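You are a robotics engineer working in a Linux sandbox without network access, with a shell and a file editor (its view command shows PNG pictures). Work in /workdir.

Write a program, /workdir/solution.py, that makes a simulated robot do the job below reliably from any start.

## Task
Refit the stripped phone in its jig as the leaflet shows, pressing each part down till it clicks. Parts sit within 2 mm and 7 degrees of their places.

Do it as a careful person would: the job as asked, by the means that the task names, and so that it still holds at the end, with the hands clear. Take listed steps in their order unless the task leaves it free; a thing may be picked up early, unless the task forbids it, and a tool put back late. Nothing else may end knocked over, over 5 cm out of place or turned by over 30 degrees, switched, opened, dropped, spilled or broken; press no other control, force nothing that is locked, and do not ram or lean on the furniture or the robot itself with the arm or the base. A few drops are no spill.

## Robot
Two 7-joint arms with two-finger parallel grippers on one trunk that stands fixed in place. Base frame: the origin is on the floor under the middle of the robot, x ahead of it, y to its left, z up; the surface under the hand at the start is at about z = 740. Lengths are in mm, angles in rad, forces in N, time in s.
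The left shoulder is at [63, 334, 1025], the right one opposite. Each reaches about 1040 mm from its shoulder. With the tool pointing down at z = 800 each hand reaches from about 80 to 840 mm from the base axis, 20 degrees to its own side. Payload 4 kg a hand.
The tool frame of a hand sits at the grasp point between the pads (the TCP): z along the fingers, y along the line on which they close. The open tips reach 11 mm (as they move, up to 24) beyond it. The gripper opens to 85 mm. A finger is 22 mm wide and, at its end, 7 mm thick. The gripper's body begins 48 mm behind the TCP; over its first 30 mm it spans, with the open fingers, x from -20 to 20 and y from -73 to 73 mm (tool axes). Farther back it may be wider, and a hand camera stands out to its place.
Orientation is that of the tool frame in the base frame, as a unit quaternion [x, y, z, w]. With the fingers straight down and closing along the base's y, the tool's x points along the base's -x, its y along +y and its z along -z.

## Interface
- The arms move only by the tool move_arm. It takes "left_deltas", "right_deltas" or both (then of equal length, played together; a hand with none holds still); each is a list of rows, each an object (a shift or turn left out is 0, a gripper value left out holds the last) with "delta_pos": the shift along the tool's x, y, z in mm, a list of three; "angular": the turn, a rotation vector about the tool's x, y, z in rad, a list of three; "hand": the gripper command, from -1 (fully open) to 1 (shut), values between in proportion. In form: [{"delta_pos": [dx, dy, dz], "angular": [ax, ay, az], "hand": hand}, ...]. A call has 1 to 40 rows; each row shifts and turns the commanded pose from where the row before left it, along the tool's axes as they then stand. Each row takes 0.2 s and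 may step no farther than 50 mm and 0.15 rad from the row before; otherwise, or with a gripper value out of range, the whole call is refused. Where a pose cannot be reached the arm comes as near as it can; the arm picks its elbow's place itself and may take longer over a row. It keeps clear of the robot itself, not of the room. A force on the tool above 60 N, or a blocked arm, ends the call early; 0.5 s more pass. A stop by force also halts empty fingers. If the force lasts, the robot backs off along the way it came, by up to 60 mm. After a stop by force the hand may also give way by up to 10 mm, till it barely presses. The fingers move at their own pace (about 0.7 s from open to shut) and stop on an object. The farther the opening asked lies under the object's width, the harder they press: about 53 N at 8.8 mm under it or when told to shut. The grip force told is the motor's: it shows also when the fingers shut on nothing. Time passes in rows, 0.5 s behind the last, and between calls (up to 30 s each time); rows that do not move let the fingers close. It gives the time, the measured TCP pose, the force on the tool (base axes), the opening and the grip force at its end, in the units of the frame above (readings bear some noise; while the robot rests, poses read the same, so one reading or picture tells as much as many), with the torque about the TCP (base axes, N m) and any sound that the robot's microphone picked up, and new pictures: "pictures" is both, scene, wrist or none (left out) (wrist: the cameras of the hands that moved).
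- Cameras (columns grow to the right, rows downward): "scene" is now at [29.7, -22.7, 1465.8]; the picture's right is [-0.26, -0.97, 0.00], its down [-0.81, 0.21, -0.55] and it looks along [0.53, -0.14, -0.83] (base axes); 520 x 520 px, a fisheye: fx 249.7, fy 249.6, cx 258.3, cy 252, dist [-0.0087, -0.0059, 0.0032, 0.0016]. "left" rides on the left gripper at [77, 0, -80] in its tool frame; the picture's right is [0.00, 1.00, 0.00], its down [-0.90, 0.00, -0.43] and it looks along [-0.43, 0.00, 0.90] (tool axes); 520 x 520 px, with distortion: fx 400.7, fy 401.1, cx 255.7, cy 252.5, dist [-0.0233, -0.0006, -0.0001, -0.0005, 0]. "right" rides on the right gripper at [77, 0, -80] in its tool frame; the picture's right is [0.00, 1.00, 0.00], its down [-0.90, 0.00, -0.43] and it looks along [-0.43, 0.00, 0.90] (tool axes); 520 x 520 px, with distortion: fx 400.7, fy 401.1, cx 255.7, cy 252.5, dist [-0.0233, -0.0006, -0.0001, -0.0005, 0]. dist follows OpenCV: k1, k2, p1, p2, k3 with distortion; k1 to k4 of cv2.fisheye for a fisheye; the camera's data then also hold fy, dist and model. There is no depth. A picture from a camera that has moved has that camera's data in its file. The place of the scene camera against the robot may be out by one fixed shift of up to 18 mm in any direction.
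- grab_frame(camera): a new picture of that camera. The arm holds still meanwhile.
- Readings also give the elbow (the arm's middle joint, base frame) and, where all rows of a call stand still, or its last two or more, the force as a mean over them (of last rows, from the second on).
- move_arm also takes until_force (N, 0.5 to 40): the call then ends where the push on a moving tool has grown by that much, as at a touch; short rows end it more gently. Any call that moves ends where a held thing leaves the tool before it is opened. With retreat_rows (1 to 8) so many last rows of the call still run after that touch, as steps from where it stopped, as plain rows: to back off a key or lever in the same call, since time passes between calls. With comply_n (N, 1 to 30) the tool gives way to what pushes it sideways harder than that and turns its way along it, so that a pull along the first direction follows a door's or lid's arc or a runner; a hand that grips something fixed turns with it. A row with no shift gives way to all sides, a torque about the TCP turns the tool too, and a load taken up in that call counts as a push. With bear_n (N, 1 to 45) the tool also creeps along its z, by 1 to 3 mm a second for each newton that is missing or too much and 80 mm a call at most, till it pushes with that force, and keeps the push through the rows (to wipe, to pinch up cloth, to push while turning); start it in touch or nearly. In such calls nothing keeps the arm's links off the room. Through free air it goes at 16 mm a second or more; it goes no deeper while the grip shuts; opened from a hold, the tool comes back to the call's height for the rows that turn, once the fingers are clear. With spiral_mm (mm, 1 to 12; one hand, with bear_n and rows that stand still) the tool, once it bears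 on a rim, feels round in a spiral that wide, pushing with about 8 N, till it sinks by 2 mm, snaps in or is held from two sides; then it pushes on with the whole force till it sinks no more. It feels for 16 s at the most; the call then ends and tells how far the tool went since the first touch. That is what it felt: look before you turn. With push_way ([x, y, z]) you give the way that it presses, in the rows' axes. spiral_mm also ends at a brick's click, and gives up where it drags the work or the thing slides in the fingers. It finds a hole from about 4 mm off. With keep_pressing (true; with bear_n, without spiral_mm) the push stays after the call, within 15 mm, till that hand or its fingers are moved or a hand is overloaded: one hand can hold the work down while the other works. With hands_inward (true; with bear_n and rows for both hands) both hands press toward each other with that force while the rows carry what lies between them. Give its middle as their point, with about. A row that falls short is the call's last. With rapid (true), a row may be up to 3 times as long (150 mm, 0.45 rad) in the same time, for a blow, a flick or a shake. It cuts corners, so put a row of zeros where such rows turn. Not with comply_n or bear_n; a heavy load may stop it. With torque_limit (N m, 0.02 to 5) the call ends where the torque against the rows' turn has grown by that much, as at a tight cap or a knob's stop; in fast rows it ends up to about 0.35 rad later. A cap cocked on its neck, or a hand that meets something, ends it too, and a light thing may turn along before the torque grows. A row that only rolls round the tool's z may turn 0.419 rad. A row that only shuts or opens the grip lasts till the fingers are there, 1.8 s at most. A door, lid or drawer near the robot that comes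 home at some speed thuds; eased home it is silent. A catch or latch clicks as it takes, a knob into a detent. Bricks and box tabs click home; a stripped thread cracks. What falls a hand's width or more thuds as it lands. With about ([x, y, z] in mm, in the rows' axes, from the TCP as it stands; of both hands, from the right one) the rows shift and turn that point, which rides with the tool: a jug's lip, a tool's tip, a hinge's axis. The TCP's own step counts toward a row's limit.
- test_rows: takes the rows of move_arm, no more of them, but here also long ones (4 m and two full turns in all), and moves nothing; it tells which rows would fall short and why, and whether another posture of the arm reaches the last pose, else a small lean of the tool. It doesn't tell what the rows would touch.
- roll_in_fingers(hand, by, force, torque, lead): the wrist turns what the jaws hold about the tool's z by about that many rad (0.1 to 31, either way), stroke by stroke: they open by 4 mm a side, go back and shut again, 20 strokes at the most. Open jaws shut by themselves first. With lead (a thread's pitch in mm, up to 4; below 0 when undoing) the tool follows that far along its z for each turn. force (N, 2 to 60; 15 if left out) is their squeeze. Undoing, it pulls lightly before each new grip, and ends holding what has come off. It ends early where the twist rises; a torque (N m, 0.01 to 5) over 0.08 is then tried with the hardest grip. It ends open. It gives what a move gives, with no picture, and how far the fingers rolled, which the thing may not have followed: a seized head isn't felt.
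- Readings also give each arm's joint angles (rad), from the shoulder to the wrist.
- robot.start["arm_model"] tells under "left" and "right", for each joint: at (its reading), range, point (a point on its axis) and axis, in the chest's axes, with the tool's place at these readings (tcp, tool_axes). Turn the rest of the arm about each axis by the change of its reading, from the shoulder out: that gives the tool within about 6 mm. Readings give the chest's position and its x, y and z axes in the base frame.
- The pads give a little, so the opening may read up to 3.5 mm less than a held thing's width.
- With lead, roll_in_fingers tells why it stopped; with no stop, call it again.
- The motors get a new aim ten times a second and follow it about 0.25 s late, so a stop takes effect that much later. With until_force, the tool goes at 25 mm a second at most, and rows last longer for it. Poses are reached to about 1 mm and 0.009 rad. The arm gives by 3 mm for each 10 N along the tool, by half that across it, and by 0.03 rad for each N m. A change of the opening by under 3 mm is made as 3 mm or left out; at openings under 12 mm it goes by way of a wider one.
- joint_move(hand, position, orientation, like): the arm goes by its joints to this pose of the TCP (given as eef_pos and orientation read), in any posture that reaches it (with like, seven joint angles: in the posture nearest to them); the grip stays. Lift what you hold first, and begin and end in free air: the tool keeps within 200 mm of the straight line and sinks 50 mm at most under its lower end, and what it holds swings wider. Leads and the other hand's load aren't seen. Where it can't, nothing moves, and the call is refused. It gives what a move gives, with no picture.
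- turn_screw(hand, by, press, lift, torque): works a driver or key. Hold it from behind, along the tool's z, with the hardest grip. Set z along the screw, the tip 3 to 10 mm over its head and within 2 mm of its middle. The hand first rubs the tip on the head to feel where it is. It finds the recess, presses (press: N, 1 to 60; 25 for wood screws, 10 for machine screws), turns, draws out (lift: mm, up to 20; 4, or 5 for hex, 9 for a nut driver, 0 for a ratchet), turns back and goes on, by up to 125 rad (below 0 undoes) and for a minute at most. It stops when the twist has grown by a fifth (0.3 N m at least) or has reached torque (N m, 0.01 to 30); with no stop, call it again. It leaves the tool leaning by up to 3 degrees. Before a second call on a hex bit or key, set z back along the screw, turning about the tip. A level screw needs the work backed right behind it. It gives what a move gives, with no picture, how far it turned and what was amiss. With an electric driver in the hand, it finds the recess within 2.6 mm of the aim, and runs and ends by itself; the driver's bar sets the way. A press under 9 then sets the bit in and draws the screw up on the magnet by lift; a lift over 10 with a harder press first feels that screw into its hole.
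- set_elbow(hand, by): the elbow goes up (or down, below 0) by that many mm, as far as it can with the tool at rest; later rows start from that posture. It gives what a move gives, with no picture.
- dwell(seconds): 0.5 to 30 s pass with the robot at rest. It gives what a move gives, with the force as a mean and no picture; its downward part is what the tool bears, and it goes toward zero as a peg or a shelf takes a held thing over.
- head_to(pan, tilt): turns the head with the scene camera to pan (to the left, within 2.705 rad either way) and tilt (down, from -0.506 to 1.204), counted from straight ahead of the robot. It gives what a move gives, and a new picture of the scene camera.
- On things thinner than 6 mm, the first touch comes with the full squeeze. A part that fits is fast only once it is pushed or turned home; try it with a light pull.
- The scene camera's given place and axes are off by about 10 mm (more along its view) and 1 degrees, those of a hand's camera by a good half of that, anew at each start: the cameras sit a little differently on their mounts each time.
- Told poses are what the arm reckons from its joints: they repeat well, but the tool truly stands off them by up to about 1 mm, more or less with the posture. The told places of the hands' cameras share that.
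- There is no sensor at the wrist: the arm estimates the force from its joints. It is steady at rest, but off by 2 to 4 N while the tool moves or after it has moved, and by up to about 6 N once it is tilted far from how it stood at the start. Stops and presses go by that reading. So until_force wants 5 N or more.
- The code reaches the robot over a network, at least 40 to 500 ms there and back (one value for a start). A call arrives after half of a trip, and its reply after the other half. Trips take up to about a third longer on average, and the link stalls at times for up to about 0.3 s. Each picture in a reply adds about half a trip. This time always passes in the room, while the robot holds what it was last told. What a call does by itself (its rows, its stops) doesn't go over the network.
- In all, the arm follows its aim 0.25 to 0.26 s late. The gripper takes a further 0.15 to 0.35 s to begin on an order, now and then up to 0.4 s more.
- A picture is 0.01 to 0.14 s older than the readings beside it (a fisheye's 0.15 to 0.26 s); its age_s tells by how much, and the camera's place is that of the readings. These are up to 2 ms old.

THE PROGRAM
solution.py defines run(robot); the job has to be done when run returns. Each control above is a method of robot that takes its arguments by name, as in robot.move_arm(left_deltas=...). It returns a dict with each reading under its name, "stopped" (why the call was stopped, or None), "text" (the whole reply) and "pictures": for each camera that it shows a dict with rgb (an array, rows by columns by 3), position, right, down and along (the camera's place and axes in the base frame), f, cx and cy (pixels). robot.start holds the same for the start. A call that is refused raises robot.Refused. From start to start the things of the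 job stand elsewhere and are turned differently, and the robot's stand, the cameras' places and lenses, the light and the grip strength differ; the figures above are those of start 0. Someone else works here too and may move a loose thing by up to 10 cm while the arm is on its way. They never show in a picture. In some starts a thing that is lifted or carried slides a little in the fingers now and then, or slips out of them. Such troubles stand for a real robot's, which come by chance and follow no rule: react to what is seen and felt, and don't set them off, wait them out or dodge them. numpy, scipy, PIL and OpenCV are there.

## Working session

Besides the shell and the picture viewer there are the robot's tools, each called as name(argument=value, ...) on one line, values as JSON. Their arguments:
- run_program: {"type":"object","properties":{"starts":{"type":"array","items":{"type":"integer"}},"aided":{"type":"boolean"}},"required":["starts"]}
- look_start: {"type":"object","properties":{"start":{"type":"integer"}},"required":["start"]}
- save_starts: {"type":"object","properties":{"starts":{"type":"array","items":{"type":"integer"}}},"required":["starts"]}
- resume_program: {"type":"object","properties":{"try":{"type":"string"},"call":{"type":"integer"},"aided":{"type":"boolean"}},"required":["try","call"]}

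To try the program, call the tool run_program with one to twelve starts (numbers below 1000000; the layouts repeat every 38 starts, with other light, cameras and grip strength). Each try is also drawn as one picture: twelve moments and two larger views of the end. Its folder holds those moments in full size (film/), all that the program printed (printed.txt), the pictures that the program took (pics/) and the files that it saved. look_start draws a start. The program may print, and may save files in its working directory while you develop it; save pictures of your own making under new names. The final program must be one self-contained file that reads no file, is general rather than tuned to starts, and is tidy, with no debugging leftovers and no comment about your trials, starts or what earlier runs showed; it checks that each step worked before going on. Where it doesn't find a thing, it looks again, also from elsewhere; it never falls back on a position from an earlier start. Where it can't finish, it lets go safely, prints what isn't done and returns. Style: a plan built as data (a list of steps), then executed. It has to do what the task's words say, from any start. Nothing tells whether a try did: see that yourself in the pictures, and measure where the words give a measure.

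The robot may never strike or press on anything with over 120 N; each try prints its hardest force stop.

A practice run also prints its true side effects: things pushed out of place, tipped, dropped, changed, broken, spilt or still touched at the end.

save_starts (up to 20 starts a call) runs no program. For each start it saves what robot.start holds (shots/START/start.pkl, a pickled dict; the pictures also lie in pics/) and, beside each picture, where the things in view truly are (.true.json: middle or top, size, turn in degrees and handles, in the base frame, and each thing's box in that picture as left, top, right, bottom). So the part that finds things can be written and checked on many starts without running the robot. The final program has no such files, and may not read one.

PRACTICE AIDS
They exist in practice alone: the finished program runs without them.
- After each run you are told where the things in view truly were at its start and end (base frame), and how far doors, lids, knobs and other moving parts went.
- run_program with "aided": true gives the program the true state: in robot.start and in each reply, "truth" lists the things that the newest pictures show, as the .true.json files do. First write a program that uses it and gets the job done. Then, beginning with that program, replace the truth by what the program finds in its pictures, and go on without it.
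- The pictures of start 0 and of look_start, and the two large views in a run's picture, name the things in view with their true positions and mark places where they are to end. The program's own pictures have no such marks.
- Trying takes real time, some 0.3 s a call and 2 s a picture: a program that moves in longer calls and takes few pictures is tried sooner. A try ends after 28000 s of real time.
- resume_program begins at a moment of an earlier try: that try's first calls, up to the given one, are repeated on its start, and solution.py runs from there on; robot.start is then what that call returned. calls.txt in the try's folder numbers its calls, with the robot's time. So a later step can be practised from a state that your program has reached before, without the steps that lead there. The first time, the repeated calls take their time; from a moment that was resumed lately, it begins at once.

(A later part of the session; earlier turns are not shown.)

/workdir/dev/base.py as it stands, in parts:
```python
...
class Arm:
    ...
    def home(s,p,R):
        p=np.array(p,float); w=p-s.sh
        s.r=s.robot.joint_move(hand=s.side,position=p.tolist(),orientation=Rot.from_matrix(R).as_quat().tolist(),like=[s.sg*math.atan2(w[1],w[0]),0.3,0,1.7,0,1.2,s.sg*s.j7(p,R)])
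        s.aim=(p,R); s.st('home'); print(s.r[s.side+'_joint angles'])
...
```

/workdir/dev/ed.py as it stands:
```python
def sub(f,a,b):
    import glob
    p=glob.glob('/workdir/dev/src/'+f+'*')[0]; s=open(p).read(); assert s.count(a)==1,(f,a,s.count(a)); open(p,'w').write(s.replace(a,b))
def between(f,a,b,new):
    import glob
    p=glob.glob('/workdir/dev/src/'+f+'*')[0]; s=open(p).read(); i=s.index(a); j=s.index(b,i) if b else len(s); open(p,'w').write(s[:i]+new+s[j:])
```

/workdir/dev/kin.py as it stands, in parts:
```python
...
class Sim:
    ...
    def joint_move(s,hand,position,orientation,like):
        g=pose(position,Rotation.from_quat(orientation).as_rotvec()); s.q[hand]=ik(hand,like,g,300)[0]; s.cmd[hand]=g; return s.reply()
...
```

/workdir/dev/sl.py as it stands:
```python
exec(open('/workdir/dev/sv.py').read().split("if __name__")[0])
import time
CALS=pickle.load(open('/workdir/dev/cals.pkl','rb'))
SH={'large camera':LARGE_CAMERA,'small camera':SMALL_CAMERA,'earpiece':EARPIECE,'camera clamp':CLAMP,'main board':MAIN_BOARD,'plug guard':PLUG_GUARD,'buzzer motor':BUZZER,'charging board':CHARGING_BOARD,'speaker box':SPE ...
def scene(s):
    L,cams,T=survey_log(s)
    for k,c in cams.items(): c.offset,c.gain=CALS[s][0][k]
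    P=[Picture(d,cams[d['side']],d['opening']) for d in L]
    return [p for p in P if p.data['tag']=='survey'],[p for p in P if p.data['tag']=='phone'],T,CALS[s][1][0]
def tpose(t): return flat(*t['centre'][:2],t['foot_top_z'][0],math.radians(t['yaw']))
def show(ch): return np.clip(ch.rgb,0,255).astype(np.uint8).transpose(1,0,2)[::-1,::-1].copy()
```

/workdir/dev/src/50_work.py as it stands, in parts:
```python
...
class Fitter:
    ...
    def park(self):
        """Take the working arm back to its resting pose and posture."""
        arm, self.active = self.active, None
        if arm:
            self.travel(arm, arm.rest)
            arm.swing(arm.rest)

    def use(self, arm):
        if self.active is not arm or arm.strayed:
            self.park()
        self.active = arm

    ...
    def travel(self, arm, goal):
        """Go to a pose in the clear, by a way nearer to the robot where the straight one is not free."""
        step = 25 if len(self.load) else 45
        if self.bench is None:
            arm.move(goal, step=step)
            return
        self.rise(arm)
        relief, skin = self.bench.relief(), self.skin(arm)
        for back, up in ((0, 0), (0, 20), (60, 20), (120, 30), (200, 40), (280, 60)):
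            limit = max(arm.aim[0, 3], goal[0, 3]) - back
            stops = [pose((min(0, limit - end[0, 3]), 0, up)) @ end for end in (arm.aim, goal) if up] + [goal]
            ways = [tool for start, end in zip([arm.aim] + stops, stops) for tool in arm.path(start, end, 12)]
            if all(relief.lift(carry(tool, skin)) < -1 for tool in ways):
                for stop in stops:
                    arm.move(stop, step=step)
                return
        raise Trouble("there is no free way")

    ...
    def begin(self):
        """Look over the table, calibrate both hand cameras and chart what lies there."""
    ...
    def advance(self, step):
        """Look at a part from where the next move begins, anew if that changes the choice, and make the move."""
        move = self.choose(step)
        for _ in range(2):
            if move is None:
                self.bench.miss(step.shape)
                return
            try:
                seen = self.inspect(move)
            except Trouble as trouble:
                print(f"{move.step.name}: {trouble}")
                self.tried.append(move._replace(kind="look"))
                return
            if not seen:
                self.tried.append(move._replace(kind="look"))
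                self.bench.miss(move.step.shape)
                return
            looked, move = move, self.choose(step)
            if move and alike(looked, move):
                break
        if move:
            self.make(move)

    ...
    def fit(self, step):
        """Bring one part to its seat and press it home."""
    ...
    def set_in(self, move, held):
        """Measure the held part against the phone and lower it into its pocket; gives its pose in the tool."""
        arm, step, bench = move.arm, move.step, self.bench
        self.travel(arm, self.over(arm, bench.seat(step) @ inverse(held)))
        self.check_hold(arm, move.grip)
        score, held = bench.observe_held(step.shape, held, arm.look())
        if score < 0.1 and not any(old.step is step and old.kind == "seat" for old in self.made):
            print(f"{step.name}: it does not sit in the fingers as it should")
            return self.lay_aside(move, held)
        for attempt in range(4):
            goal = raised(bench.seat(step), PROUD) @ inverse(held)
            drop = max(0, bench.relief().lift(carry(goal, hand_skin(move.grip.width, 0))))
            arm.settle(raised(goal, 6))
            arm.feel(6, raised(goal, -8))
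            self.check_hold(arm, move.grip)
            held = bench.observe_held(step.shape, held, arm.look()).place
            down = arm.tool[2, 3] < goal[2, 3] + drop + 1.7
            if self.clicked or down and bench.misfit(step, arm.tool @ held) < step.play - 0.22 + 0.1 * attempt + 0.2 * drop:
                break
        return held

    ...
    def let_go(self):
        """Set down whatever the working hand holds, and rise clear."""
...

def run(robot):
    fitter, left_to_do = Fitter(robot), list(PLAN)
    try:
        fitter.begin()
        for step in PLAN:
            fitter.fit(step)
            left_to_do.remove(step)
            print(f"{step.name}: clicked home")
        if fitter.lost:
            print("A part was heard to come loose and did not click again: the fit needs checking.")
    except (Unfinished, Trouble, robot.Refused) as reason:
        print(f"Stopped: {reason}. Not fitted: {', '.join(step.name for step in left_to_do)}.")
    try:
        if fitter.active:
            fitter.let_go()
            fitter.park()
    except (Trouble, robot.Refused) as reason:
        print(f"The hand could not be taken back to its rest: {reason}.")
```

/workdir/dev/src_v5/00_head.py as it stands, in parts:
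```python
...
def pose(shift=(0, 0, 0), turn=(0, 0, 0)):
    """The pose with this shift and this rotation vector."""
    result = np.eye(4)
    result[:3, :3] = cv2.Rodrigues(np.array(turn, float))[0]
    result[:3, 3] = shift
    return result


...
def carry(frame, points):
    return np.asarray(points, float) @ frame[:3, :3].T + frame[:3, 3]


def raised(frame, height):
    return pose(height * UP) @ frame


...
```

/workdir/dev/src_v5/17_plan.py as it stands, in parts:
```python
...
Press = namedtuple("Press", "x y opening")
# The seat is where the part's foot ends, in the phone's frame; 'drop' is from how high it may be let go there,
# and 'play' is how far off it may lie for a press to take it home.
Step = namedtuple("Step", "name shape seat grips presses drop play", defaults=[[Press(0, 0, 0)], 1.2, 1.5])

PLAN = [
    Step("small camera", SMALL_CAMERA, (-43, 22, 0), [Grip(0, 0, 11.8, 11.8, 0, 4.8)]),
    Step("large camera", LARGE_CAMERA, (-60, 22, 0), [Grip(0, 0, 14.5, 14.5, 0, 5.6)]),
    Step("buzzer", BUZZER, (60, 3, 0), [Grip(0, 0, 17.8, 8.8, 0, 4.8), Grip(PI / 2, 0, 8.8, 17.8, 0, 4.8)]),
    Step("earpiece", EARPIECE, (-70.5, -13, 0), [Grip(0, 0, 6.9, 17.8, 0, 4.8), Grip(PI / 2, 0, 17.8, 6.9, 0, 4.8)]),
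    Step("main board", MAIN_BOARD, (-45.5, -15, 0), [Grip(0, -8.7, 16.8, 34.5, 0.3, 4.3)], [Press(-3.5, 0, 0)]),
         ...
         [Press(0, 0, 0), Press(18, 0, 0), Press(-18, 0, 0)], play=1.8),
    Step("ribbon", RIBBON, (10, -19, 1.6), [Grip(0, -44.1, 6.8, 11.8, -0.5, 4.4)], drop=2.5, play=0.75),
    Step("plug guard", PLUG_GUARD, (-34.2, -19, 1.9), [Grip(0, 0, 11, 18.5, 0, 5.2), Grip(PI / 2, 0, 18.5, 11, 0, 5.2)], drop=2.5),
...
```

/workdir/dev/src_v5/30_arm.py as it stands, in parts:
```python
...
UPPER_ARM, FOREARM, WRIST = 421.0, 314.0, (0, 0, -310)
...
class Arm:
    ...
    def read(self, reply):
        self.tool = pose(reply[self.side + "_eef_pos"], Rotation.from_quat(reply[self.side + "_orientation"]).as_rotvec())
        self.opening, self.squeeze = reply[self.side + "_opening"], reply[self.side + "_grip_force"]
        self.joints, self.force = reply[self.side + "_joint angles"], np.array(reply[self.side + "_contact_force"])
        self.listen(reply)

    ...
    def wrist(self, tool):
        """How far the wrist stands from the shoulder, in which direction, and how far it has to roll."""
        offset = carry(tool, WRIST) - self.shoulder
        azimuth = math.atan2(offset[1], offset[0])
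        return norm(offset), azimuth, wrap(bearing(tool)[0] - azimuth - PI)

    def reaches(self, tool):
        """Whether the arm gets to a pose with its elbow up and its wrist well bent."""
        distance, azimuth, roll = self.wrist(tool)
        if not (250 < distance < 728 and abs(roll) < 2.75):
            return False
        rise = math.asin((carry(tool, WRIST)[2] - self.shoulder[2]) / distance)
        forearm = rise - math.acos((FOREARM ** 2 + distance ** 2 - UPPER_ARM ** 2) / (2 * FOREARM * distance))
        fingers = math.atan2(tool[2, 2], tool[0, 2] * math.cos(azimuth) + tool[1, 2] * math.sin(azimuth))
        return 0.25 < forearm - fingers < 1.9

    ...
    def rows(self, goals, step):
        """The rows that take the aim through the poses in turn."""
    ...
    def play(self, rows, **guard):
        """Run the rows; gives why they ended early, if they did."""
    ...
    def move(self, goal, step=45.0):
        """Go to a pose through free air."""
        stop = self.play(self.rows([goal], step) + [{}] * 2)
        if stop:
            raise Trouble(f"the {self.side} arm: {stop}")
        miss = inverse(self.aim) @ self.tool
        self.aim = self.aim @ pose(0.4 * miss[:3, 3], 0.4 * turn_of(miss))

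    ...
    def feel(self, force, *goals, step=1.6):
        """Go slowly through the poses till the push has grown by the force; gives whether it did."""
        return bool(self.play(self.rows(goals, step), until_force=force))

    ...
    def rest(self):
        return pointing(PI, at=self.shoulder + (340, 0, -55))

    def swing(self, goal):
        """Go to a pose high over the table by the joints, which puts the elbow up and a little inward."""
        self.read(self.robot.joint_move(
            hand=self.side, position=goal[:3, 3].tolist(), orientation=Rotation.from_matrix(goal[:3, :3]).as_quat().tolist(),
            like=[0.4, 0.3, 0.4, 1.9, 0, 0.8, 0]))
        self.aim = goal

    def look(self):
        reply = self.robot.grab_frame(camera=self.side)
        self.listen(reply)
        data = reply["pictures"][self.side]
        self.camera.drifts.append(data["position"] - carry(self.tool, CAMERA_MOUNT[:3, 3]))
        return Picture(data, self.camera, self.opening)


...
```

```bash
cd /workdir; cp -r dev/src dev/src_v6
cat > /tmp/e.py <<'E'
exec(open('/workdir/dev/ed.py').read())
sub('30','''        """Whether the arm gets to a pose with its elbow up and its wrist well bent."""
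        distance, azimuth, roll = self.wrist(tool)
        if not (250 < distance < 728 and abs(roll) < 2.75):
            return False
        rise = math.asin((carry(tool, WRIST)[2] - self.shoulder[2]) / distance)
''','''        """Whether the arm gets to a pose with its elbow up and its wrist well bent and clear of the resting arm."""
        distance, azimuth, roll = self.wrist(tool)
        _, side, height = carry(tool, WRIST)
        if not (250 < distance < 728 and abs(roll) < 2.75 and self.sign * side < 150):
            return False
        rise = math.asin((height - self.shoulder[2]) / distance)
''')
sub('50','''                print(f"{move.step.name}: {trouble}")
                self.tried.append(move._replace(kind="look"))
                return
''','''                print(f"{move.step.name}: {trouble}")
                self.tried += [move] * 2
                return
''')
sub('50','''        if arm:
            self.travel(arm, arm.rest)
            arm.swing(arm.rest)
''','''        if arm:
            try:
                self.travel(arm, arm.rest)
            except Trouble:
                arm.play(arm.rows([pose((-60, 0, 90)) @ arm.aim], 20))
            arm.swing(arm.rest)
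''')
sub('50','''            arm.feel(6, raised(goal, -8))
''','''            if step.by_touch:
                arm.feel(6, raised(goal, -8))
            else:
                arm.move(raised(goal, drop + 0.2), step=2)
''')
sub('17','''# The seat is where the part's foot ends, in the phone's frame; 'drop' is from how high it may be let go there,
# and 'play' is how far off it may lie for a press to take it home.
Step = namedtuple("Step", "name shape seat grips presses drop play", defaults=[[Press(0, 0, 0)], 1.2, 1.5])
''','''# The seat is where the part's foot ends, in the phone's frame; 'drop' is from how high it may be let go there,
# and 'play' is how far off it may lie for a press to take it home.  A part is set down 'by touch' unless a mere
# touch could snap it in askew.
Step = namedtuple("Step", "name shape seat grips presses drop play by_touch", defaults=[[Press(0, 0, 0)], 1.2, 1.5, True])
''')
sub('17','drop=2.5, play=0.75),','drop=2.5, play=0.75, by_touch=False),')
E
python3 /tmp/e.py; cat dev/src/10_shape.py dev/src/25_finding.py
```

```text
# ---------------------------------------------------------------- shapes

Piece = namedtuple("Piece", "colour outline low high solid")
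GROUNDS = ("mat", "grey", "beige")     # the colours that parts lie on


def prism(colour, outline, z):
    """A solid over this range of heights; with a single height, a mark painted on a face."""
    low, high = z if isinstance(z, tuple) else (z, z)
    return Piece(colour, np.array(outline, float), low, high, high > low)


def block(colour, x, y, z):
    return prism(colour, [(x[0], y[0]), (x[1], y[0]), (x[1], y[1]), (x[0], y[1])], z)


def disc(colour, x, y, radius, z):
    angles = np.arange(16) * PI / 8
    return prism(colour, np.c_[np.cos(angles), np.sin(angles)] * radius * 1.02 + (x, y), z)


def span(middle, size):
    return middle - size / 2, middle + size / 2


class Boxes:
    """Solid boxes, each given by its lower and upper corner in one frame."""

    def __init__(self, corners):
        self.corners = np.array(corners, float).reshape(-1, 2, 3)

    @cached_property
    def vertices(self):
        """The eight corners of each box."""
        return np.stack([self.corners[:, ends, (0, 1, 2)] for ends in np.ndindex(2, 2, 2)], 1)

    @cached_property
    def diced(self):
        """The same solid in boxes of at most 5 mm."""
        cuts = [[pairwise(np.linspace(a, b, 2 + int((b - a) / 5))) for a, b in box.T] for box in self.corners]
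        return Boxes([np.transpose(spans) for axes in cuts for spans in product(*axes)])

    def hold(self, points):
        """Which points lie inside a box."""
        return ((points[:, None] > self.corners[:, 0]) & (points[:, None] < self.corners[:, 1])).all(2).any(1)

    def hide(self, points, eye, margin):
        """Which points the boxes, grown by the margin, hide from the eye."""
        ray = (eye - points + 1e-9)[:, None]
        one = (self.corners[:, 0] - margin - points[:, None]) / ray
        two = (self.corners[:, 1] + margin - points[:, None]) / ray
        enter, leave = np.minimum(one, two).max(2), np.maximum(one, two).min(2)
        return ((enter < leave) & (leave > 0) & (enter < 1)).any(1)

    def skin(self, step):
        """Points spread over the faces of the boxes."""
        points = []
        for low, high in self.corners:
            axes = [np.linspace(a, b, 2 + int((b - a) / step)) for a, b in zip(low, high)]
            grid = np.stack(np.meshgrid(*axes), -1).reshape(-1, 3)
            points.append(grid[(np.isclose(grid, low) | np.isclose(grid, high)).any(1)])
        return np.concatenate(points)


class Shape:
    """A thing made of pieces, with its origin under its middle; later pieces cover earlier ones."""

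    def __init__(self, *pieces, rounding=0.0, symmetry=1, grounds=GROUNDS):
        self.pieces, self.rounding, self.symmetry, self.grounds = pieces, rounding, symmetry, grounds
        self.colours = sorted({piece.colour for piece in pieces})
        self.solids = Boxes([[(*p.outline.min(0), p.low), (*p.outline.max(0), p.high)] for p in pieces if p.solid])
        corners = np.concatenate([p.outline for p in pieces])
        self.low, self.high = corners.min(0), corners.max(0)
        self.size = self.high - self.low
        self.height = max(p.high for p in pieces)
        index, height = self.top(self.low + self.size * np.mgrid[0.025:1:0.05, 0.025:1:0.05].reshape(2, -1).T)
        self.face = height[index >= 0].mean()

    def top(self, places):
        """The uppermost piece at each place (-1: none) and its height."""
        index, height = np.full(len(places), -1), np.full(len(places), -1e3)
        for number, piece in enumerate(self.pieces):
            side = np.roll(piece.outline, -1, 0) - piece.outline
            away = places[:, None] - piece.outline
            inside = (side[:, 0] * away[..., 1] >= side[:, 1] * away[..., 0]).all(1) & (piece.high >= height - 0.01)
            index[inside], height[inside] = number, piece.high
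        return index, height

    @cached_property
    def paint(self):
        """Points on the top, their colours, and how far they lie from the nearest edge."""
        places = self.low + self.size * np.mgrid[0.02:1:0.04, 0.02:1:0.04].reshape(2, -1).T
        index, height = self.top(places)
        room = norm(places[:, None] - self.edges[0][:, :2]).min(1)
        clear = (index >= 0) & (room > 0.5)
        return np.c_[places, height][clear], np.array([self.pieces[number].colour for number in index[clear]]), room[clear]

    @cached_property
    def tumbled(self):
        """The thing upside down and on its broad sides: each as a shape, with the thing's own pose in that shape's frame."""
        solid = [piece for piece in self.pieces if piece.solid]
        turns = [(PI, 0, 0)] + [np.roll((side * PI / 2, 0, 0), axis) * (1, 1, 0) for axis in (0, 1) for side in (-1, 1)
                                if self.size[1 - axis] < 4 * self.height and (side > 0 or self.symmetry == 1)]
        result = []
        for turn in turns:
            corners = np.sort(carry(pose(turn=turn), self.solids.corners), 1)
            shift = -np.r_[(corners[:, 0, :2].min(0) + corners[:, 1, :2].max(0)) / 2, corners[:, 0, 2].min()]
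            pieces = [block(piece.colour, *map(tuple, box.T)) for piece, box in zip(solid, corners + shift)]
            if turn[0] == PI:
                pieces = [piece._replace(outline=own.outline[::-1] * (1, -1) + shift[:2]) for piece, own in zip(pieces, solid)]
            result.append((Shape(*sorted(pieces, key=lambda piece: piece.high), rounding=self.rounding), pose(shift, turn)))
        return result

    @cached_property
    def edges(self):
        """Points on the edges, their directions, their weights and the step of colour across them."""
        step = max(0.8, self.size.sum() / 110)
        rows = []
        for number, piece in enumerate(self.pieces):
            for start, end in zip(piece.outline, np.roll(piece.outline, -1, 0)):
                length = norm(end - start)
                along = (end - start) / length
                out = np.array([along[1], -along[0]])
                spare = min(max(0.7, self.rounding), length / 2) if len(piece.outline) == 4 else length / 2
                places = start + along * np.linspace(spare, length - spare, 1 + int((length - 2 * spare) / step))[:, None]
                inner, outer = self.top(places - 0.2 * out), self.top(places + 0.2 * out)
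                for place, own, other, level in zip(places, inner[0], outer[0], outer[1]):
                    beside = self.pieces[other].colour if other >= 0 and abs(level - piece.high) < 0.9 else None
                    if own != number or beside == piece.colour or not (beside or piece.solid) or level > piece.high:
                        continue
                    change = np.subtract(COLOURS[piece.colour][0], COLOURS[beside][0]) if beside else np.zeros(3)
                    rows.append([*place, piece.high, *along, 0, 1.0, *change / max(norm(change), 1e-9)])
                    if piece.high - piece.low > 1.5 and level <= piece.low + 0.1:
                        rows.append([*place, piece.low, *along, 0, 0.25, 0, 0, 0])
        rows = np.array(rows)
        return rows[:, :3], rows[:, 3:6], rows[:, 6], rows[:, 7:]

    @lru_cache(maxsize=None)
    def pattern(self, cell):
        """The look from above as weights on a chart's layers: one for each colour, two for edges."""
        rim = max(2.5, 1.5 * cell)
        half = int((norm(np.maximum(-self.low, self.high)) + 2 * rim) / cell)
        fine = (np.arange(3 * (2 * half + 1)) - 3 * half - 1) * cell / 3
        index = self.top(np.stack(np.meshgrid(fine, fine), -1).reshape(-1, 2))[0].reshape(len(fine), -1)
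        away = cv2.distanceTransform((index < 0).astype(np.uint8), cv2.DIST_L2, 3) * cell / 3
        layers = []
        for colour in self.colours:
            own = np.isin(index, [n for n, piece in enumerate(self.pieces) if piece.colour == colour])
            near = cv2.distanceTransform((~own).astype(np.uint8), cv2.DIST_L2, 3) * cell / 3
            ring = (away > 0.5 * rim) & (near < 1.8 * rim)
            layers.append((own / max(own.sum(), 1) ** 0.5, ring))
        inside, outside = sum(own.sum() for own, _ in layers), sum(ring.sum() for _, ring in layers)
        layers = [cv2.resize(own / inside - 0.6 * ring / outside, (2 * half + 1,) * 2, interpolation=cv2.INTER_AREA) * 9
                  for own, ring in layers]
        points, along, weight, _ = (values[self.edges[2] == 1] for values in self.edges)
        columns, rows = np.round(points[:, :2] / cell + half).astype(int).T
        for part in (along[:, 1] ** 2 - along[:, 0] ** 2, -2 * along[:, 0] * along[:, 1]):
            layers.append(np.zeros_like(layers[0]))
            np.add.at(layers[-1], (rows, columns), part / len(points))
        return np.dstack(layers).astype(np.float32)

    def turned_pattern(self, cell, yaw):
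        layers = self.pattern(cell)
        half = len(layers) // 2
        spin = cv2.getRotationMatrix2D((half, half), -math.degrees(yaw), 1)
        layers = np.dstack([cv2.warpAffine(layer, spin, layer.shape) for layer in np.moveaxis(layers, 2, 0)])
        layers[..., -2:] = layers[..., -2:] @ flat(0, 0, 0, 2 * yaw)[:2, :2].T
        return layers


# ---------------------------------------------------------------- finding things

def balance(camera, pictures):
    """Set the camera's gains so that the mat, which fills most of these pictures, gets its own colour."""
    rgb = np.concatenate([picture.data["rgb"][:320:4, ::4].reshape(-1, 3) for picture in pictures])
    red, green, blue = rgb.T + 15.0
    greenish = rgb[(red < 0.89 * green) & (blue < 1.05 * green) & (green > 55)]
    camera.gain = np.float32(COLOURS["mat"][0] / np.median(greenish if len(greenish) else rgb, 0))


def find_fingers(camera, pictures):
    """Place the camera roughly by the fingers, which alone stay dark in all these pictures.

    Gives the picture of the brightest values and the fingers' outline."""
    hand = Picture({**pictures[0].data, "rgb": np.max([p.data["rgb"] for p in pictures], 0)}, camera, pictures[0].opening)
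    outline, nominal = Fingers(hand.opening), inverse(CAMERA_MOUNT)
    points = carry(nominal, outline.edges[0][::2])
    way = hand.pixels(carry(nominal, (outline.edges[0] + outline.edges[1])[::2])) - hand.pixels(points)
    outward = 3 * np.c_[way[:, 1], -way[:, 0]] / norm(way)[:, None]
    shifts = np.mgrid[-15:15.1, -15:15.1, -24:24.1:2].reshape(3, -1).T
    pixels, light = hand.pixels(points + shifts[:, None]), np.minimum(hand.image.mean(2), 110)
    contrast = np.sqrt(np.maximum(sample(light, pixels + outward) - sample(light, pixels - outward), 0))
    camera.offset = pose(-shifts[(contrast * hand.within(pixels, 4)).sum(1).argmax()])
    return hand, outline


def calibrate(hand, pictures, phone, leeway):
    """Learn how a camera sits: its place from the fingers, its turn from close pictures of the phone.

    The phone's height is known to within the leeway.  Gives its pose and the smallest share of edges that is met."""
    camera = pictures[0].camera
    fingers = camera.fingers
    phone = Chart(pictures, phone, (220, 140), 1.0).spot(PHONE, yaws=np.arange(-10, 11) * 0.01)[0][1]

    def poses(values):
        camera.offset = inverse(fingers @ nudge(values) @ CAMERA_MOUNT)
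        return [camera.fingers] + [inverse(picture.frame) @ phone @ nudge(values[6:]) for picture in pictures]

    values, shares, _ = adjust([hand] + [(picture, PHONE) for picture in pictures], poses,
                               [2, 2, 2, .01, .01, .01, 2, 2, leeway, .002, .002, .02], (8, 6, 4, 3, 2, 1.5, 1.5))
    poses(values)
    return phone @ nudge(values[6:]), shares.min()


Find = namedtuple("Find", "score place")
NOTHING = Find(0.0, None)
SURE = 0.45     # a find with this score is taken to be the thing


def best_of(finds):
    return max(finds, key=lambda find: find.score, default=NOTHING)


def distinct(finds):
    """The finds without those that lie where an earlier one does."""
    kept = []
    for find in finds:
        kept += [find] * all(norm((find.place - other.place)[:2, 3]) > 15 for other in kept)
    return kept


def blend(shares, weights):
    """A mean that any poor share pulls down."""
    return math.exp(np.average(np.log(np.add(shares, 0.03)), weights=np.add(weights, 1e-9))) - 0.03


def likeness(picture, shape, place, cover):
    """How well the colours of the shape's top agree with the picture, and what share of the top shows."""
    points, colours, room = shape.paint
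    seen = inverse(picture.frame) @ place
    pixels = picture.pixels(carry(seen, points))
    shown = picture.within(pixels, 2) & ~shape.solids.hide(points, inverse(seen)[:3, 3], -0.1)
    shown &= ~picture.hidden(carry(seen, points), [thing for thing in cover if thing[0] is not shape])
    values = tones(sample(picture.image, pixels))
    sharp = shown * np.minimum(1, room / (3 * picture.grain_at(seen))) ** 2
    areas = {colour: sharp * (colours == colour) + 1e-9 for colour in shape.colours}
    scores = [blend([min(1, np.average(agreement(values, colour, shade), weights=area) / 0.8) for colour, area in areas.items()],
                    [area.sum() ** 0.5 for area in areas.values()]) for shade in SHADES]
    return max(scores) * shown.any(), shown.mean()


def fit_shape(pictures, shape, start, spread, cover, reaches=(7, 5, 3.5, 2.5, 2)):
    """Fit a shape to pictures from a rough pose, and score the fit from 0 to 1."""
    frames = [inverse(picture.frame) for picture in pictures]
    values, shares, _ = adjust([(picture, shape) for picture in pictures],
                               lambda values: [frame @ start @ nudge(values) for frame in frames], spread, reaches, cover)
    place = start @ nudge(values)
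    colour, shown = np.array([likeness(picture, shape, place, cover) for picture in pictures]).T
    edges = (shares * shown).sum() / (shown.sum() + 1e-9)
    return Find(edges * colour.max() ** 0.5 * min(1.0, shown.max() + 0.3), place)


def measure(pictures, shape, guess, cover, doubt):
    """Find a part near a guess in close pictures, however it lies; doubt(pose) is taken off the score of a pose."""
    middle, spreads = carry(guess, (0, 0, shape.height / 2)), {False: [2, 2, 4, 1e-4, 1e-4, 0.1], True: [2, 2, 4, 0.15, 0.15, 0.1]}

    def starts(model, leans, rises, reach):
        spots = []
        for lean, rise, picture in product(leans, rises, pictures):
            plane = pose(middle + rise * UP, (*lean, 0)) @ pose(UP * (model.face - model.height / 2))
            spots += Chart([picture], plane, [shape.size.max() + 2 * reach] * 2, max(0.7, shape.size.max() / 25)).spot(model)
        return [place for _, place in sorted(spots, key=lambda spot: -spot[0])[:max(3, len(spots) // 4)]]

    def fit(model, places, askew, own=np.eye(4)):
        finds = [fit_shape(pictures, model, place, spreads[askew], cover) for place in places]
        return best_of(Find(score - doubt(place @ own), place @ own) for score, place in finds)

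    level = [flat(*(middle - UP * shape.height / 2), yaw_of(guess))]
    best = fit(shape, level + starts(shape, [(0, 0)], (-5, 0, 5), 25), False)
    if best.score > 0.4:
        middle, level = carry(best.place, (0, 0, shape.height / 2)), [best.place]
    leans = [tilt * np.array([math.cos(way), math.sin(way)]) for tilt in (0.35, 0.75) for way in np.arange(8) * PI / 4]
    best = best_of([best, fit(shape, level + [guess] + starts(shape, leans, (0,), 14), True)])
    finds = [(fit(model, starts(model, [(0, 0)], (0,), 14), False, own), model, own)
             for model, own in shape.tumbled[:1 if best.score > 0.5 else None]]
    find, model, own = max(finds, key=lambda entry: entry[0].score)
    if best.score < 0.5 or find.score > best.score - 0.1:
        best = best_of([best, find, fit(model, [find.place @ inverse(own)] + starts(model, leans[:8], (0,), 10), True, own)])
    return best
```

```bash
cd /workdir; cat dev/src/20_picture.py; cat dev/t_plan.py; cat dev/sum.sh
```

```text
# ---------------------------------------------------------------- pictures

def sample(image, pixels):
    """The image's values at these pixels; 0 outside it."""
    spots = np.ascontiguousarray(pixels, np.float32).reshape(-1, 2)
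    count = len(spots)
    spots = np.concatenate([spots, np.zeros((-count % 512, 2), np.float32)]).reshape(-1, 512, 2)
    values = cv2.remap(image, spots, None, cv2.INTER_LINEAR)
    return values.reshape(-1, *image.shape[2:])[:count].reshape(*pixels.shape[:-1], *image.shape[2:])


class Camera:
    """What is learnt about a hand camera: how it truly sits, how its told place is off, its colour cast."""

    def __init__(self):
        self.offset, self.drifts, self.gain = np.eye(4), [], np.ones(3, np.float32)

    @property
    def fingers(self):
        """The tool's pose in the camera's frame."""
        return inverse(CAMERA_MOUNT @ self.offset)


class Picture:
    def __init__(self, data, camera, opening):
        self.data, self.camera, self.opening = data, camera, opening
        left, _, right = np.linalg.svd(np.c_[data["right"], data["down"], data["along"]])
        self.told = pose(data["position"])
        self.told[:3, :3] = left @ right

    @property
    @lru_cache(maxsize=6)
    def image(self):
        return cv2.GaussianBlur(self.data["rgb"].astype(np.float32), (0, 0), 0.6) * self.camera.gain

    @property
    def frame(self):
        return pose(-np.mean(self.camera.drifts[:12], 0)) @ self.told @ self.camera.offset

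    def pixels(self, points):
        """Where points given in the camera's frame show."""
        depth = np.maximum(points[..., 2], 1.0)
        x, y = np.clip(points[..., 0] / depth, -2, 2), np.clip(points[..., 1] / depth, -2, 2)
        k1, k2, p1, p2, k3 = self.data["dist"]
        r = x * x + y * y
        bend = 1 + r * (k1 + r * (k2 + r * k3))
        return np.stack([self.data["f"] * (x * bend + 2 * p1 * x * y + p2 * (r + 2 * x * x)) + self.data["cx"],
                         self.data["fy"] * (y * bend + p1 * (r + 2 * y * y) + 2 * p2 * x * y) + self.data["cy"]], -1)

    def grain_at(self, seen):
        """How large a pixel is at a pose given in the camera's frame."""
        return norm(seen[:3, 3]) / self.data["f"]

    def within(self, pixels, border):
        return ((pixels > border) & (pixels < np.array(self.image.shape[1::-1]) - 1 - border)).all(-1)

    def hidden(self, points, things=()):
        """Which points, given in the camera's frame, lie behind the gripper or one of the things (shape, pose)."""
        screens = [(gripper(round(self.opening, 1)), inverse(self.camera.fingers), 0.7)]
        screens += [(shape.solids, inverse(place) @ self.frame, 0.0) for shape, place in things]
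        hidden = np.zeros(len(points), bool)
        for boxes, frame, margin in screens:
            local, bounds = carry(frame, points), Boxes([boxes.corners.min((0, 1)), boxes.corners.max((0, 1))])
            near = np.flatnonzero(bounds.hide(local, frame[:3, 3], margin))
            for first in range(0, len(near), 3000):
                batch = near[first:first + 3000]
                hidden[batch] |= boxes.hide(local[batch], frame[:3, 3], margin)
        return hidden


SHADES = (0.0, 0.2, 0.4, 0.6)     # how much darker things may look, on a log scale


def tones(rgb):
    """Brightness on a log scale, and a vector whose direction is the hue and whose length is the saturation."""
    red, green, blue = np.moveaxis(np.asarray(rgb, np.float32), -1, 0)
    light = (red + green + blue) / 3 + 10
    return np.stack([np.log(light), (red - green) / 2 ** 0.5 / light, (red + green - 2 * blue) / 6 ** 0.5 / light], -1)


def agreement(values, colour, shade=0.0):
    """How well tones, taken in a shade that deep, agree with a colour: from 0 to 1."""
    rgb, lights, saturations = COLOURS[colour]
    hue = tones(rgb)[1:] / norm(tones(rgb)[1:])
    light, along, across = values[..., 0] + shade, values[..., 1:] @ hue, values[..., 1] * hue[1] - values[..., 2] * hue[0]
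    usual = np.clip(along, *saturations)
    misses = ((light - np.clip(light, *np.log(np.add(lights, 10)).tolist())) / 0.13) ** 2
    misses += ((along - usual) ** 2 + across ** 2) / (0.03 + 0.1 * usual + 1.5 * np.exp(-light)) ** 2
    return 1 / (1 + misses / 8) ** 2


class Chart:
    """Pictures laid out on a plane, a cell to a pixel; each cell comes from the picture that sees it best."""

    def __init__(self, pictures, plane, size, cell, cover=()):
        self.plane, self.cell = plane, cell
        self.axes = [np.arange(-int(s / 2 / cell), int(s / 2 / cell) + 1) * cell for s in size]
        grid = np.stack(np.meshgrid(*self.axes, 0.0), -1).reshape(-1, 3)
        rgb, nearest = np.zeros((len(grid), 3), np.float32), np.full(len(grid), np.inf)
        for picture in pictures:
            points = carry(inverse(picture.frame) @ plane, grid)
            pixels, distance = picture.pixels(points), norm(points)
            use = np.flatnonzero(picture.within(pixels, 1) & (distance < nearest))
            use = use[~picture.hidden(points[use], cover)]
            if len(use):
                blur = 0.4 * cell * picture.data["f"] / np.median(distance[use])
                rgb[use], nearest[use] = sample(cv2.GaussianBlur(picture.image, (0, 0), blur), pixels[use]), distance[use]
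        self.rgb = rgb.reshape(len(self.axes[1]), -1, 3)
        self.seen = np.isfinite(nearest).reshape(self.rgb.shape[:2])
        self.tones, self.matches, self.grounds = tones(self.rgb), {}, {}
        self.shade = max(SHADES, key=lambda shade: sum(agreement(self.tones[::4, ::4], colour, shade).sum() for colour in GROUNDS))

    def match(self, colour):
        if colour not in self.matches:
            self.matches[colour] = self.seen * agreement(self.tones, colour, self.shade)
        return self.matches[colour]

    def ground(self, colour):
        """The match with a colour, where much of it lies around."""
        if colour not in self.grounds:
            around, seen = (cv2.blur(np.float32(layer), (int(60 / self.cell) | 1,) * 2) for layer in (self.match(colour), self.seen))
            self.grounds[colour] = self.match(colour) * np.clip(around / (seen + 1e-3) / 0.15 - 0.7, 0, 1)
        return self.grounds[colour]

    @cached_property
    def grain(self):
        """How strongly, and which way, the colour changes at each cell."""
        light = np.log(self.rgb + 40)
        dx, dy = cv2.Sobel(light, -1, 1, 0) / 8, cv2.Sobel(light, -1, 0, 1) / 8
        xx, yy, xy = (cv2.GaussianBlur((a * b).sum(2), (0, 0), 0.6) for a, b in ((dx, dx), (dy, dy), (dx, dy)))
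        scale = cv2.erode(self.seen.astype(np.uint8), np.ones((5, 5))) / (xx + yy + 0.05 ** 2)
        return [(xx - yy) * scale, 2 * xy * scale]

    def spot(self, shape, count=1, yaws=None):
        """The best places for a shape lying with its top in the plane, as (score, pose)."""
        if yaws is None:
            steps = max(6, round(norm(shape.size) * 1.2 / self.cell / shape.symmetry))
            yaws = np.arange(steps) * 2 * PI / shape.symmetry / steps
        ground = np.max([self.ground(colour) for colour in shape.grounds], 0)
        layers = np.dstack([self.match(colour) - ground for colour in shape.colours] + self.grain).astype(np.float32)
        half = len(shape.pattern(self.cell)) // 2
        layers = np.pad(layers, ((half, half), (half, half), (0, 0)))
        best, turns, found = np.full(self.seen.shape, -9, np.float32), np.zeros(self.seen.shape), []
        for yaw in yaws:
            scores = cv2.matchTemplate(layers, shape.turned_pattern(self.cell, yaw), cv2.TM_CCORR)
            turns[scores > best], best = yaw, np.maximum(best, scores)
        for _ in range(count):
            row, column = np.unravel_index(best.argmax(), best.shape)
            place = flat(self.axes[0][column], self.axes[1][row], -shape.face, turns[row, column])
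            found.append((float(best[row, column]), self.plane @ place))
            cv2.circle(best, (int(column), int(row)), int(0.6 * shape.size.max() / self.cell), -9.0, -1)
        return found


def find_edges(picture, shape, seen, reach, cover=()):
    """Look for the shape's visible edges within reach (pixels) of where the pose 'seen' puts them.

    Gives the edges' points, their normals in the picture, where along these they were found,
    their weights, their strengths (about 0 to 1), and whether they lie between two known colours."""
    points, along, weight, change = shape.edges
    eye = inverse(seen)[:3, 3]
    in_camera = carry(seen, points)
    pixels = picture.pixels(in_camera)
    keep = picture.within(pixels, reach + 3) & ~shape.solids.hide(points, eye, -0.12)
    if not isinstance(shape, Fingers):
        keep &= ~picture.hidden(in_camera, [thing for thing in cover if thing[0] is not shape])
    points, weight, change, pixels = points[keep], weight[keep], change[keep], pixels[keep]
    way = picture.pixels(carry(seen, points + 0.5 * along[keep])) - pixels
    way /= norm(way)[:, None] + 1e-9
    normal = np.c_[way[:, 1], -way[:, 0]]
    if not len(points):
        return points, normal, weight, weight, weight, change.any(1)
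    steps = np.arange(-reach - 1.5, reach + 1.6, 0.5)
    line = pixels[:, None] + steps[:, None] * normal[:, None]
    profile = sum(sample(picture.image, line + side * way[:, None]) for side in (-1, 0, 1)) / 3
    slope = profile[:, 4:] - profile[:, :-4]
    rise = np.where(change.any(1)[:, None], np.maximum((slope * change[:, None]).sum(2), 0), norm(slope))
    steps = steps[2:-2]
    peak = (rise[:, 1:-1] >= rise[:, :-2]) & (rise[:, 1:-1] > rise[:, 2:])
    merit = peak * np.sqrt(rise[:, 1:-1]) * np.exp(-0.5 * (steps[1:-1] / reach) ** 2)
    rows, best = np.arange(len(points)), merit.argmax(1) + 1
    before, at, after = rise[rows, best - 1], rise[rows, best], rise[rows, best + 1]
    shift = steps[best] + 0.25 * np.clip((before - after) / np.minimum(before - 2 * at + after, -1e-6), -1, 1)
    strength = peak.any(1) * at ** 2 / (at ** 2 + 14.0 ** 2)
    return points, normal, (pixels * normal).sum(1) + shift, weight, strength, change.any(1)


def adjust(views, poses, spread, reaches=(4, 3, 2, 1.5), cover=()):
    """Fit unknowns, each within about its spread of 0, so that shapes lie on the edges in pictures.

    views lists (picture, shape); poses(values) gives each shape's pose in that picture's camera.
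    Gives the values and the share of the visible edges that is met: for each view, and for all together."""
    spread = np.array(spread, float)
    values = np.zeros(len(spread))
    for reach in reaches:
        found = [find_edges(picture, shape, seen, reach, cover) for (picture, shape), seen in zip(views, poses(values))]

        def misses(trial):
            return np.concatenate([(picture.pixels(carry(seen, points)) * normal).sum(1) - target for
                                   (picture, _), seen, (points, normal, target, *_) in zip(views, poses(trial), found)])

        miss = misses(values)
        slopes = np.stack([misses(values + 1e-4 * unit * spread) - miss for unit in np.eye(len(spread))], 1) / 1e-4
        trust = np.concatenate([weight * strength for *_, weight, strength, _ in found])
        change = np.zeros(len(spread))
        for _ in range(4):
            weighted = slopes.T * trust / (1 + ((miss + slopes @ change) / (0.3 * reach)) ** 2) ** 2
            change = -np.linalg.solve(weighted @ slopes + np.eye(len(spread)), weighted @ miss + values / spread)
        values = values + change * spread
    shares, all_met, all_weight = [], 0, 2
    for (picture, _), seen, (points, normal, target, weight, strength, marked) in zip(views, poses(values), found):
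        miss = (picture.pixels(carry(seen, points)) * normal).sum(1) - target
        met = weight * strength * np.exp(-0.5 * miss ** 2 / (0.6 ** 2 + (0.25 / picture.grain_at(seen)) ** 2))
        kinds = [marked, ~marked]
        shares.append(blend([met[kind].sum() / (weight[kind].sum() + 2) for kind in kinds], [weight[kind].sum() for kind in kinds]))
        all_met, all_weight = all_met + met.sum(), all_weight + weight.sum()
    return values, np.array(shares), all_met / all_weight
exec(open('/workdir/dev/sl.py').read())
import os
NAME={v:k for k,v in SH.items()}
class FakeRobot:
    start={'chest position':[0,0,1024.7],'text':''}
    for k in ('left','right'): start.update({k+'_eef_pos':[400,330 if k=='left' else -330,970],k+'_orientation':[1,0,0,0],k+'_opening':85,k+'_grip_force':0,k+'_contact_force':[0,0,0],k+'_joint angles':[0,0,.4,0,0,0,0]})
def truth_bench(s):
    L,c,T=survey_log(s); b=Bench(flat(*T['stripped phone']['centre'][:2],760,-PI/2))
    b.stands={SH[n]:tpose(T[n]) for n in ('grey module board','beige module board')}; b.stands[LEAFLET]=tpose(T['refit leaflet'])@pose((0,-96.5,0))
    b.room=Boxes([(0,-900,b.table),(1200,900,1000)]); b.loose={st.shape:tpose(T[NAME[st.shape]]) for st in PLAN}; return b,T
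def work(s):
    b,T=truth_bench(s); f=Fitter(FakeRobot); f.bench=b; o=[]; t0=time.time()
    for st in PLAN:
        if T[NAME[st.shape]]['tilt']<3:
            m=f.choose(st)
            if m is None: o.append(f'{st.name}: NONE')
            elif m.kind!='seat' or m.cost>3.5: o.append(f'{st.name[:8]}: {m.step.name if m.step is not st else ""} {m.kind} {m.arm.side[0]} {m.cost:.1f} lean {norm(bearing(m.tool)[1]):.2f} '+(f'p{m.opening-m.grip.width:.0f}' if m.grip else '' if m.shift is None else str(m.shift[:2].round())))
        m=cheapest(pressing_moves(b,f.arms,st,st.presses[0]))
        if m is None or m.cost>1.6 or os.environ.get('PR'): o.append(f'PRESS {st.name[:8]} '+('NONE' if m is None else f'{m.cost:.1f} {norm(bearing(m.tool)[1]):.2f} {carry(inverse(b.seat(st))@m.tool,(0,0,24))[:2].round(1)}'))
        del b.loose[st.shape]; b.fitted.append(st)
    return f'{s} {time.time()-t0:.0f}s '+' | '.join(o)
if __name__=='__main__':
    from multiprocessing import Pool
    cv2.setNumThreads(1)
    for l in Pool(2).imap(work,[int(a) for a in sys.argv[1:]] or range(38)): print(l)
#!/bin/bash
# sum.sh RUN: per start, clicks and trouble lines
for d in /workdir/runs/$1_start*; do s=${d##*start}; echo "== $s (L$((s%38))) clicks $(grep -c 'clicked home' $d/printed.txt) moves $(grep -c 'MAKE' $d/printed.txt) surveys $(grep -c 'survey' $d/printed.txt) pops $(grep -c 'pop' $d/printed.txt) calls $(wc -l < $d/calls.txt) $(grep MAKE $d/printed.txt | awk '{print $NF}' | grep -v 'seat\|press' | sort | uniq -c | tr -s ' \n' ' ')"; grep -v "^\[\|^END\|clicked home" $d/printed.txt | uniq -c | sed 's/^ *//' | cut -c1-120; done
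```

```bash
cd /workdir; cat > /tmp/e.py <<'E'
exec(open('/workdir/dev/ed.py').read())
between('30','        self.read(self.robot.joint_move(','    def look(','''        turn, posture = Rotation.from_matrix(goal[:3, :3]).as_quat(), [0.4, 0.3, 0.4, 1.9, 0, 0.8, 0]
        try:
            self.read(self.robot.joint_move(hand=self.side, position=goal[:3, 3].tolist(), orientation=turn.tolist(), like=posture))
            self.aim = goal
        except self.robot.Refused:
            self.move(goal)

''')
between('50','def run(robot):',None,'''    def withdraw(self):
        """Leave the hands empty and at rest."""
        try:
            if self.active:
                self.let_go()
                self.park()
        except Trouble as trouble:
            print(f"The hand could not be taken back to its rest: {trouble}.")


def run(robot):
    fitter, left_to_do = Fitter(robot), list(PLAN)
    try:
        fitter.begin()
        for step in PLAN:
            fitter.fit(step)
            left_to_do.remove(step)
            print(f"{step.name}: clicked home")
        if fitter.lost:
            print("A part was heard to come loose and did not click again: the fit needs checking.")
    except (Unfinished, Trouble, robot.Refused) as reason:
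        print(f"Stopped: {reason}. Not fitted: {', '.join(step.name for step in left_to_do)}.")
    finally:
        fitter.withdraw()
''')
sub('50','''            self.rise(arm)


    def withdraw''','''            self.rise(arm)

    def withdraw''')
E
python3 /tmp/e.py; time python3 dev/t_plan.py 2>&1 | cut -c1-200; awk 'length>125{print FILENAME": "FNR": "length}' dev/src/*.py | wc -l; awk 'length>120' dev/src/*.py | wc -l
```

```text
0 10s charging: ribbon aside r 7.7 lean 0.00 p9
1 7s small ca:  seat l 4.0 lean 0.00 p5
2 6s 
3 10s plug gua:  seat l 5.4 lean 0.35 p9
4 11s plug gua:  seat l 5.4 lean 0.50 p9
5 9s main boa:  seat l 4.7 lean 0.20 p9
6 9s charging: ribbon aside r 6.8 lean 0.00 p9
7 9s charging:  drag r 9.0 lean 0.50 [-100.    0.]
8 7s 
9 7s buzzer:  seat r 3.7 lean 0.20 p9 | charging:  seat r 3.5 lean 0.00 p9
10 7s 
11 6s 
12 8s main boa:  seat l 4.8 lean 0.10 p5
13 14s earpiece:  drag l 8.3 lean 0.50 [-130.    0.] | charging: ribbon aside r 8.0 lean 0.00 p9
14 11s plug gua:  drag l 7.0 lean 0.65 [-48.  13.]
15 13s small ca:  aside l 5.4 lean 0.00 p9 | PRESS small ca 3.2 0.20 [-10.7  -0. ] | large ca:  seat r 4.9 lean 0.35 p9 | PRESS large ca 4.3 0.35 [-10.3  -0. ] | earpiece:  seat r 5.3 lean 0.35 p5 | c
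16 6s 
17 6s PRESS small ca 1.6 0.00 [-3.5  0. ] | PRESS large ca 1.7 0.00 [3.5 0. ] | charging:  seat r 3.9 lean 0.00 p9
18 7s 
19 7s 
20 17s small ca:  seat l 5.1 lean 0.35 p9 | main boa:  drag l 7.4 lean 0.50 [-100.    0.]
21 7s ribbon:  seat r 4.2 lean 0.21 p9
22 10s charging:  drag l 8.2 lean 0.20 [-13.   7.]
23 6s 
24 7s 
25 7s 
26 10s charging:  drag r 10.3 lean 0.65 [-113. -113.]
27 7s 
28 7s 
29 7s 
30 13s small ca:  seat r 5.0 lean 0.20 p9 | main boa:  drag l 9.1 lean 0.65 [-130.    0.]
31 12s small ca:  seat l 4.6 lean 0.20 p9 | buzzer: ribbon aside r 5.9 lean 0.00 p9
32 11s small ca:  seat l 5.1 lean 0.35 p9 | main boa:  drag l 8.3 lean 0.50 [-126.   34.]
33 6s 
34 6s 
35 6s 
36 7s 
37 7s 
28
59
real	2m45.797s
user	5m21.915s
sys	0m2.769s
```

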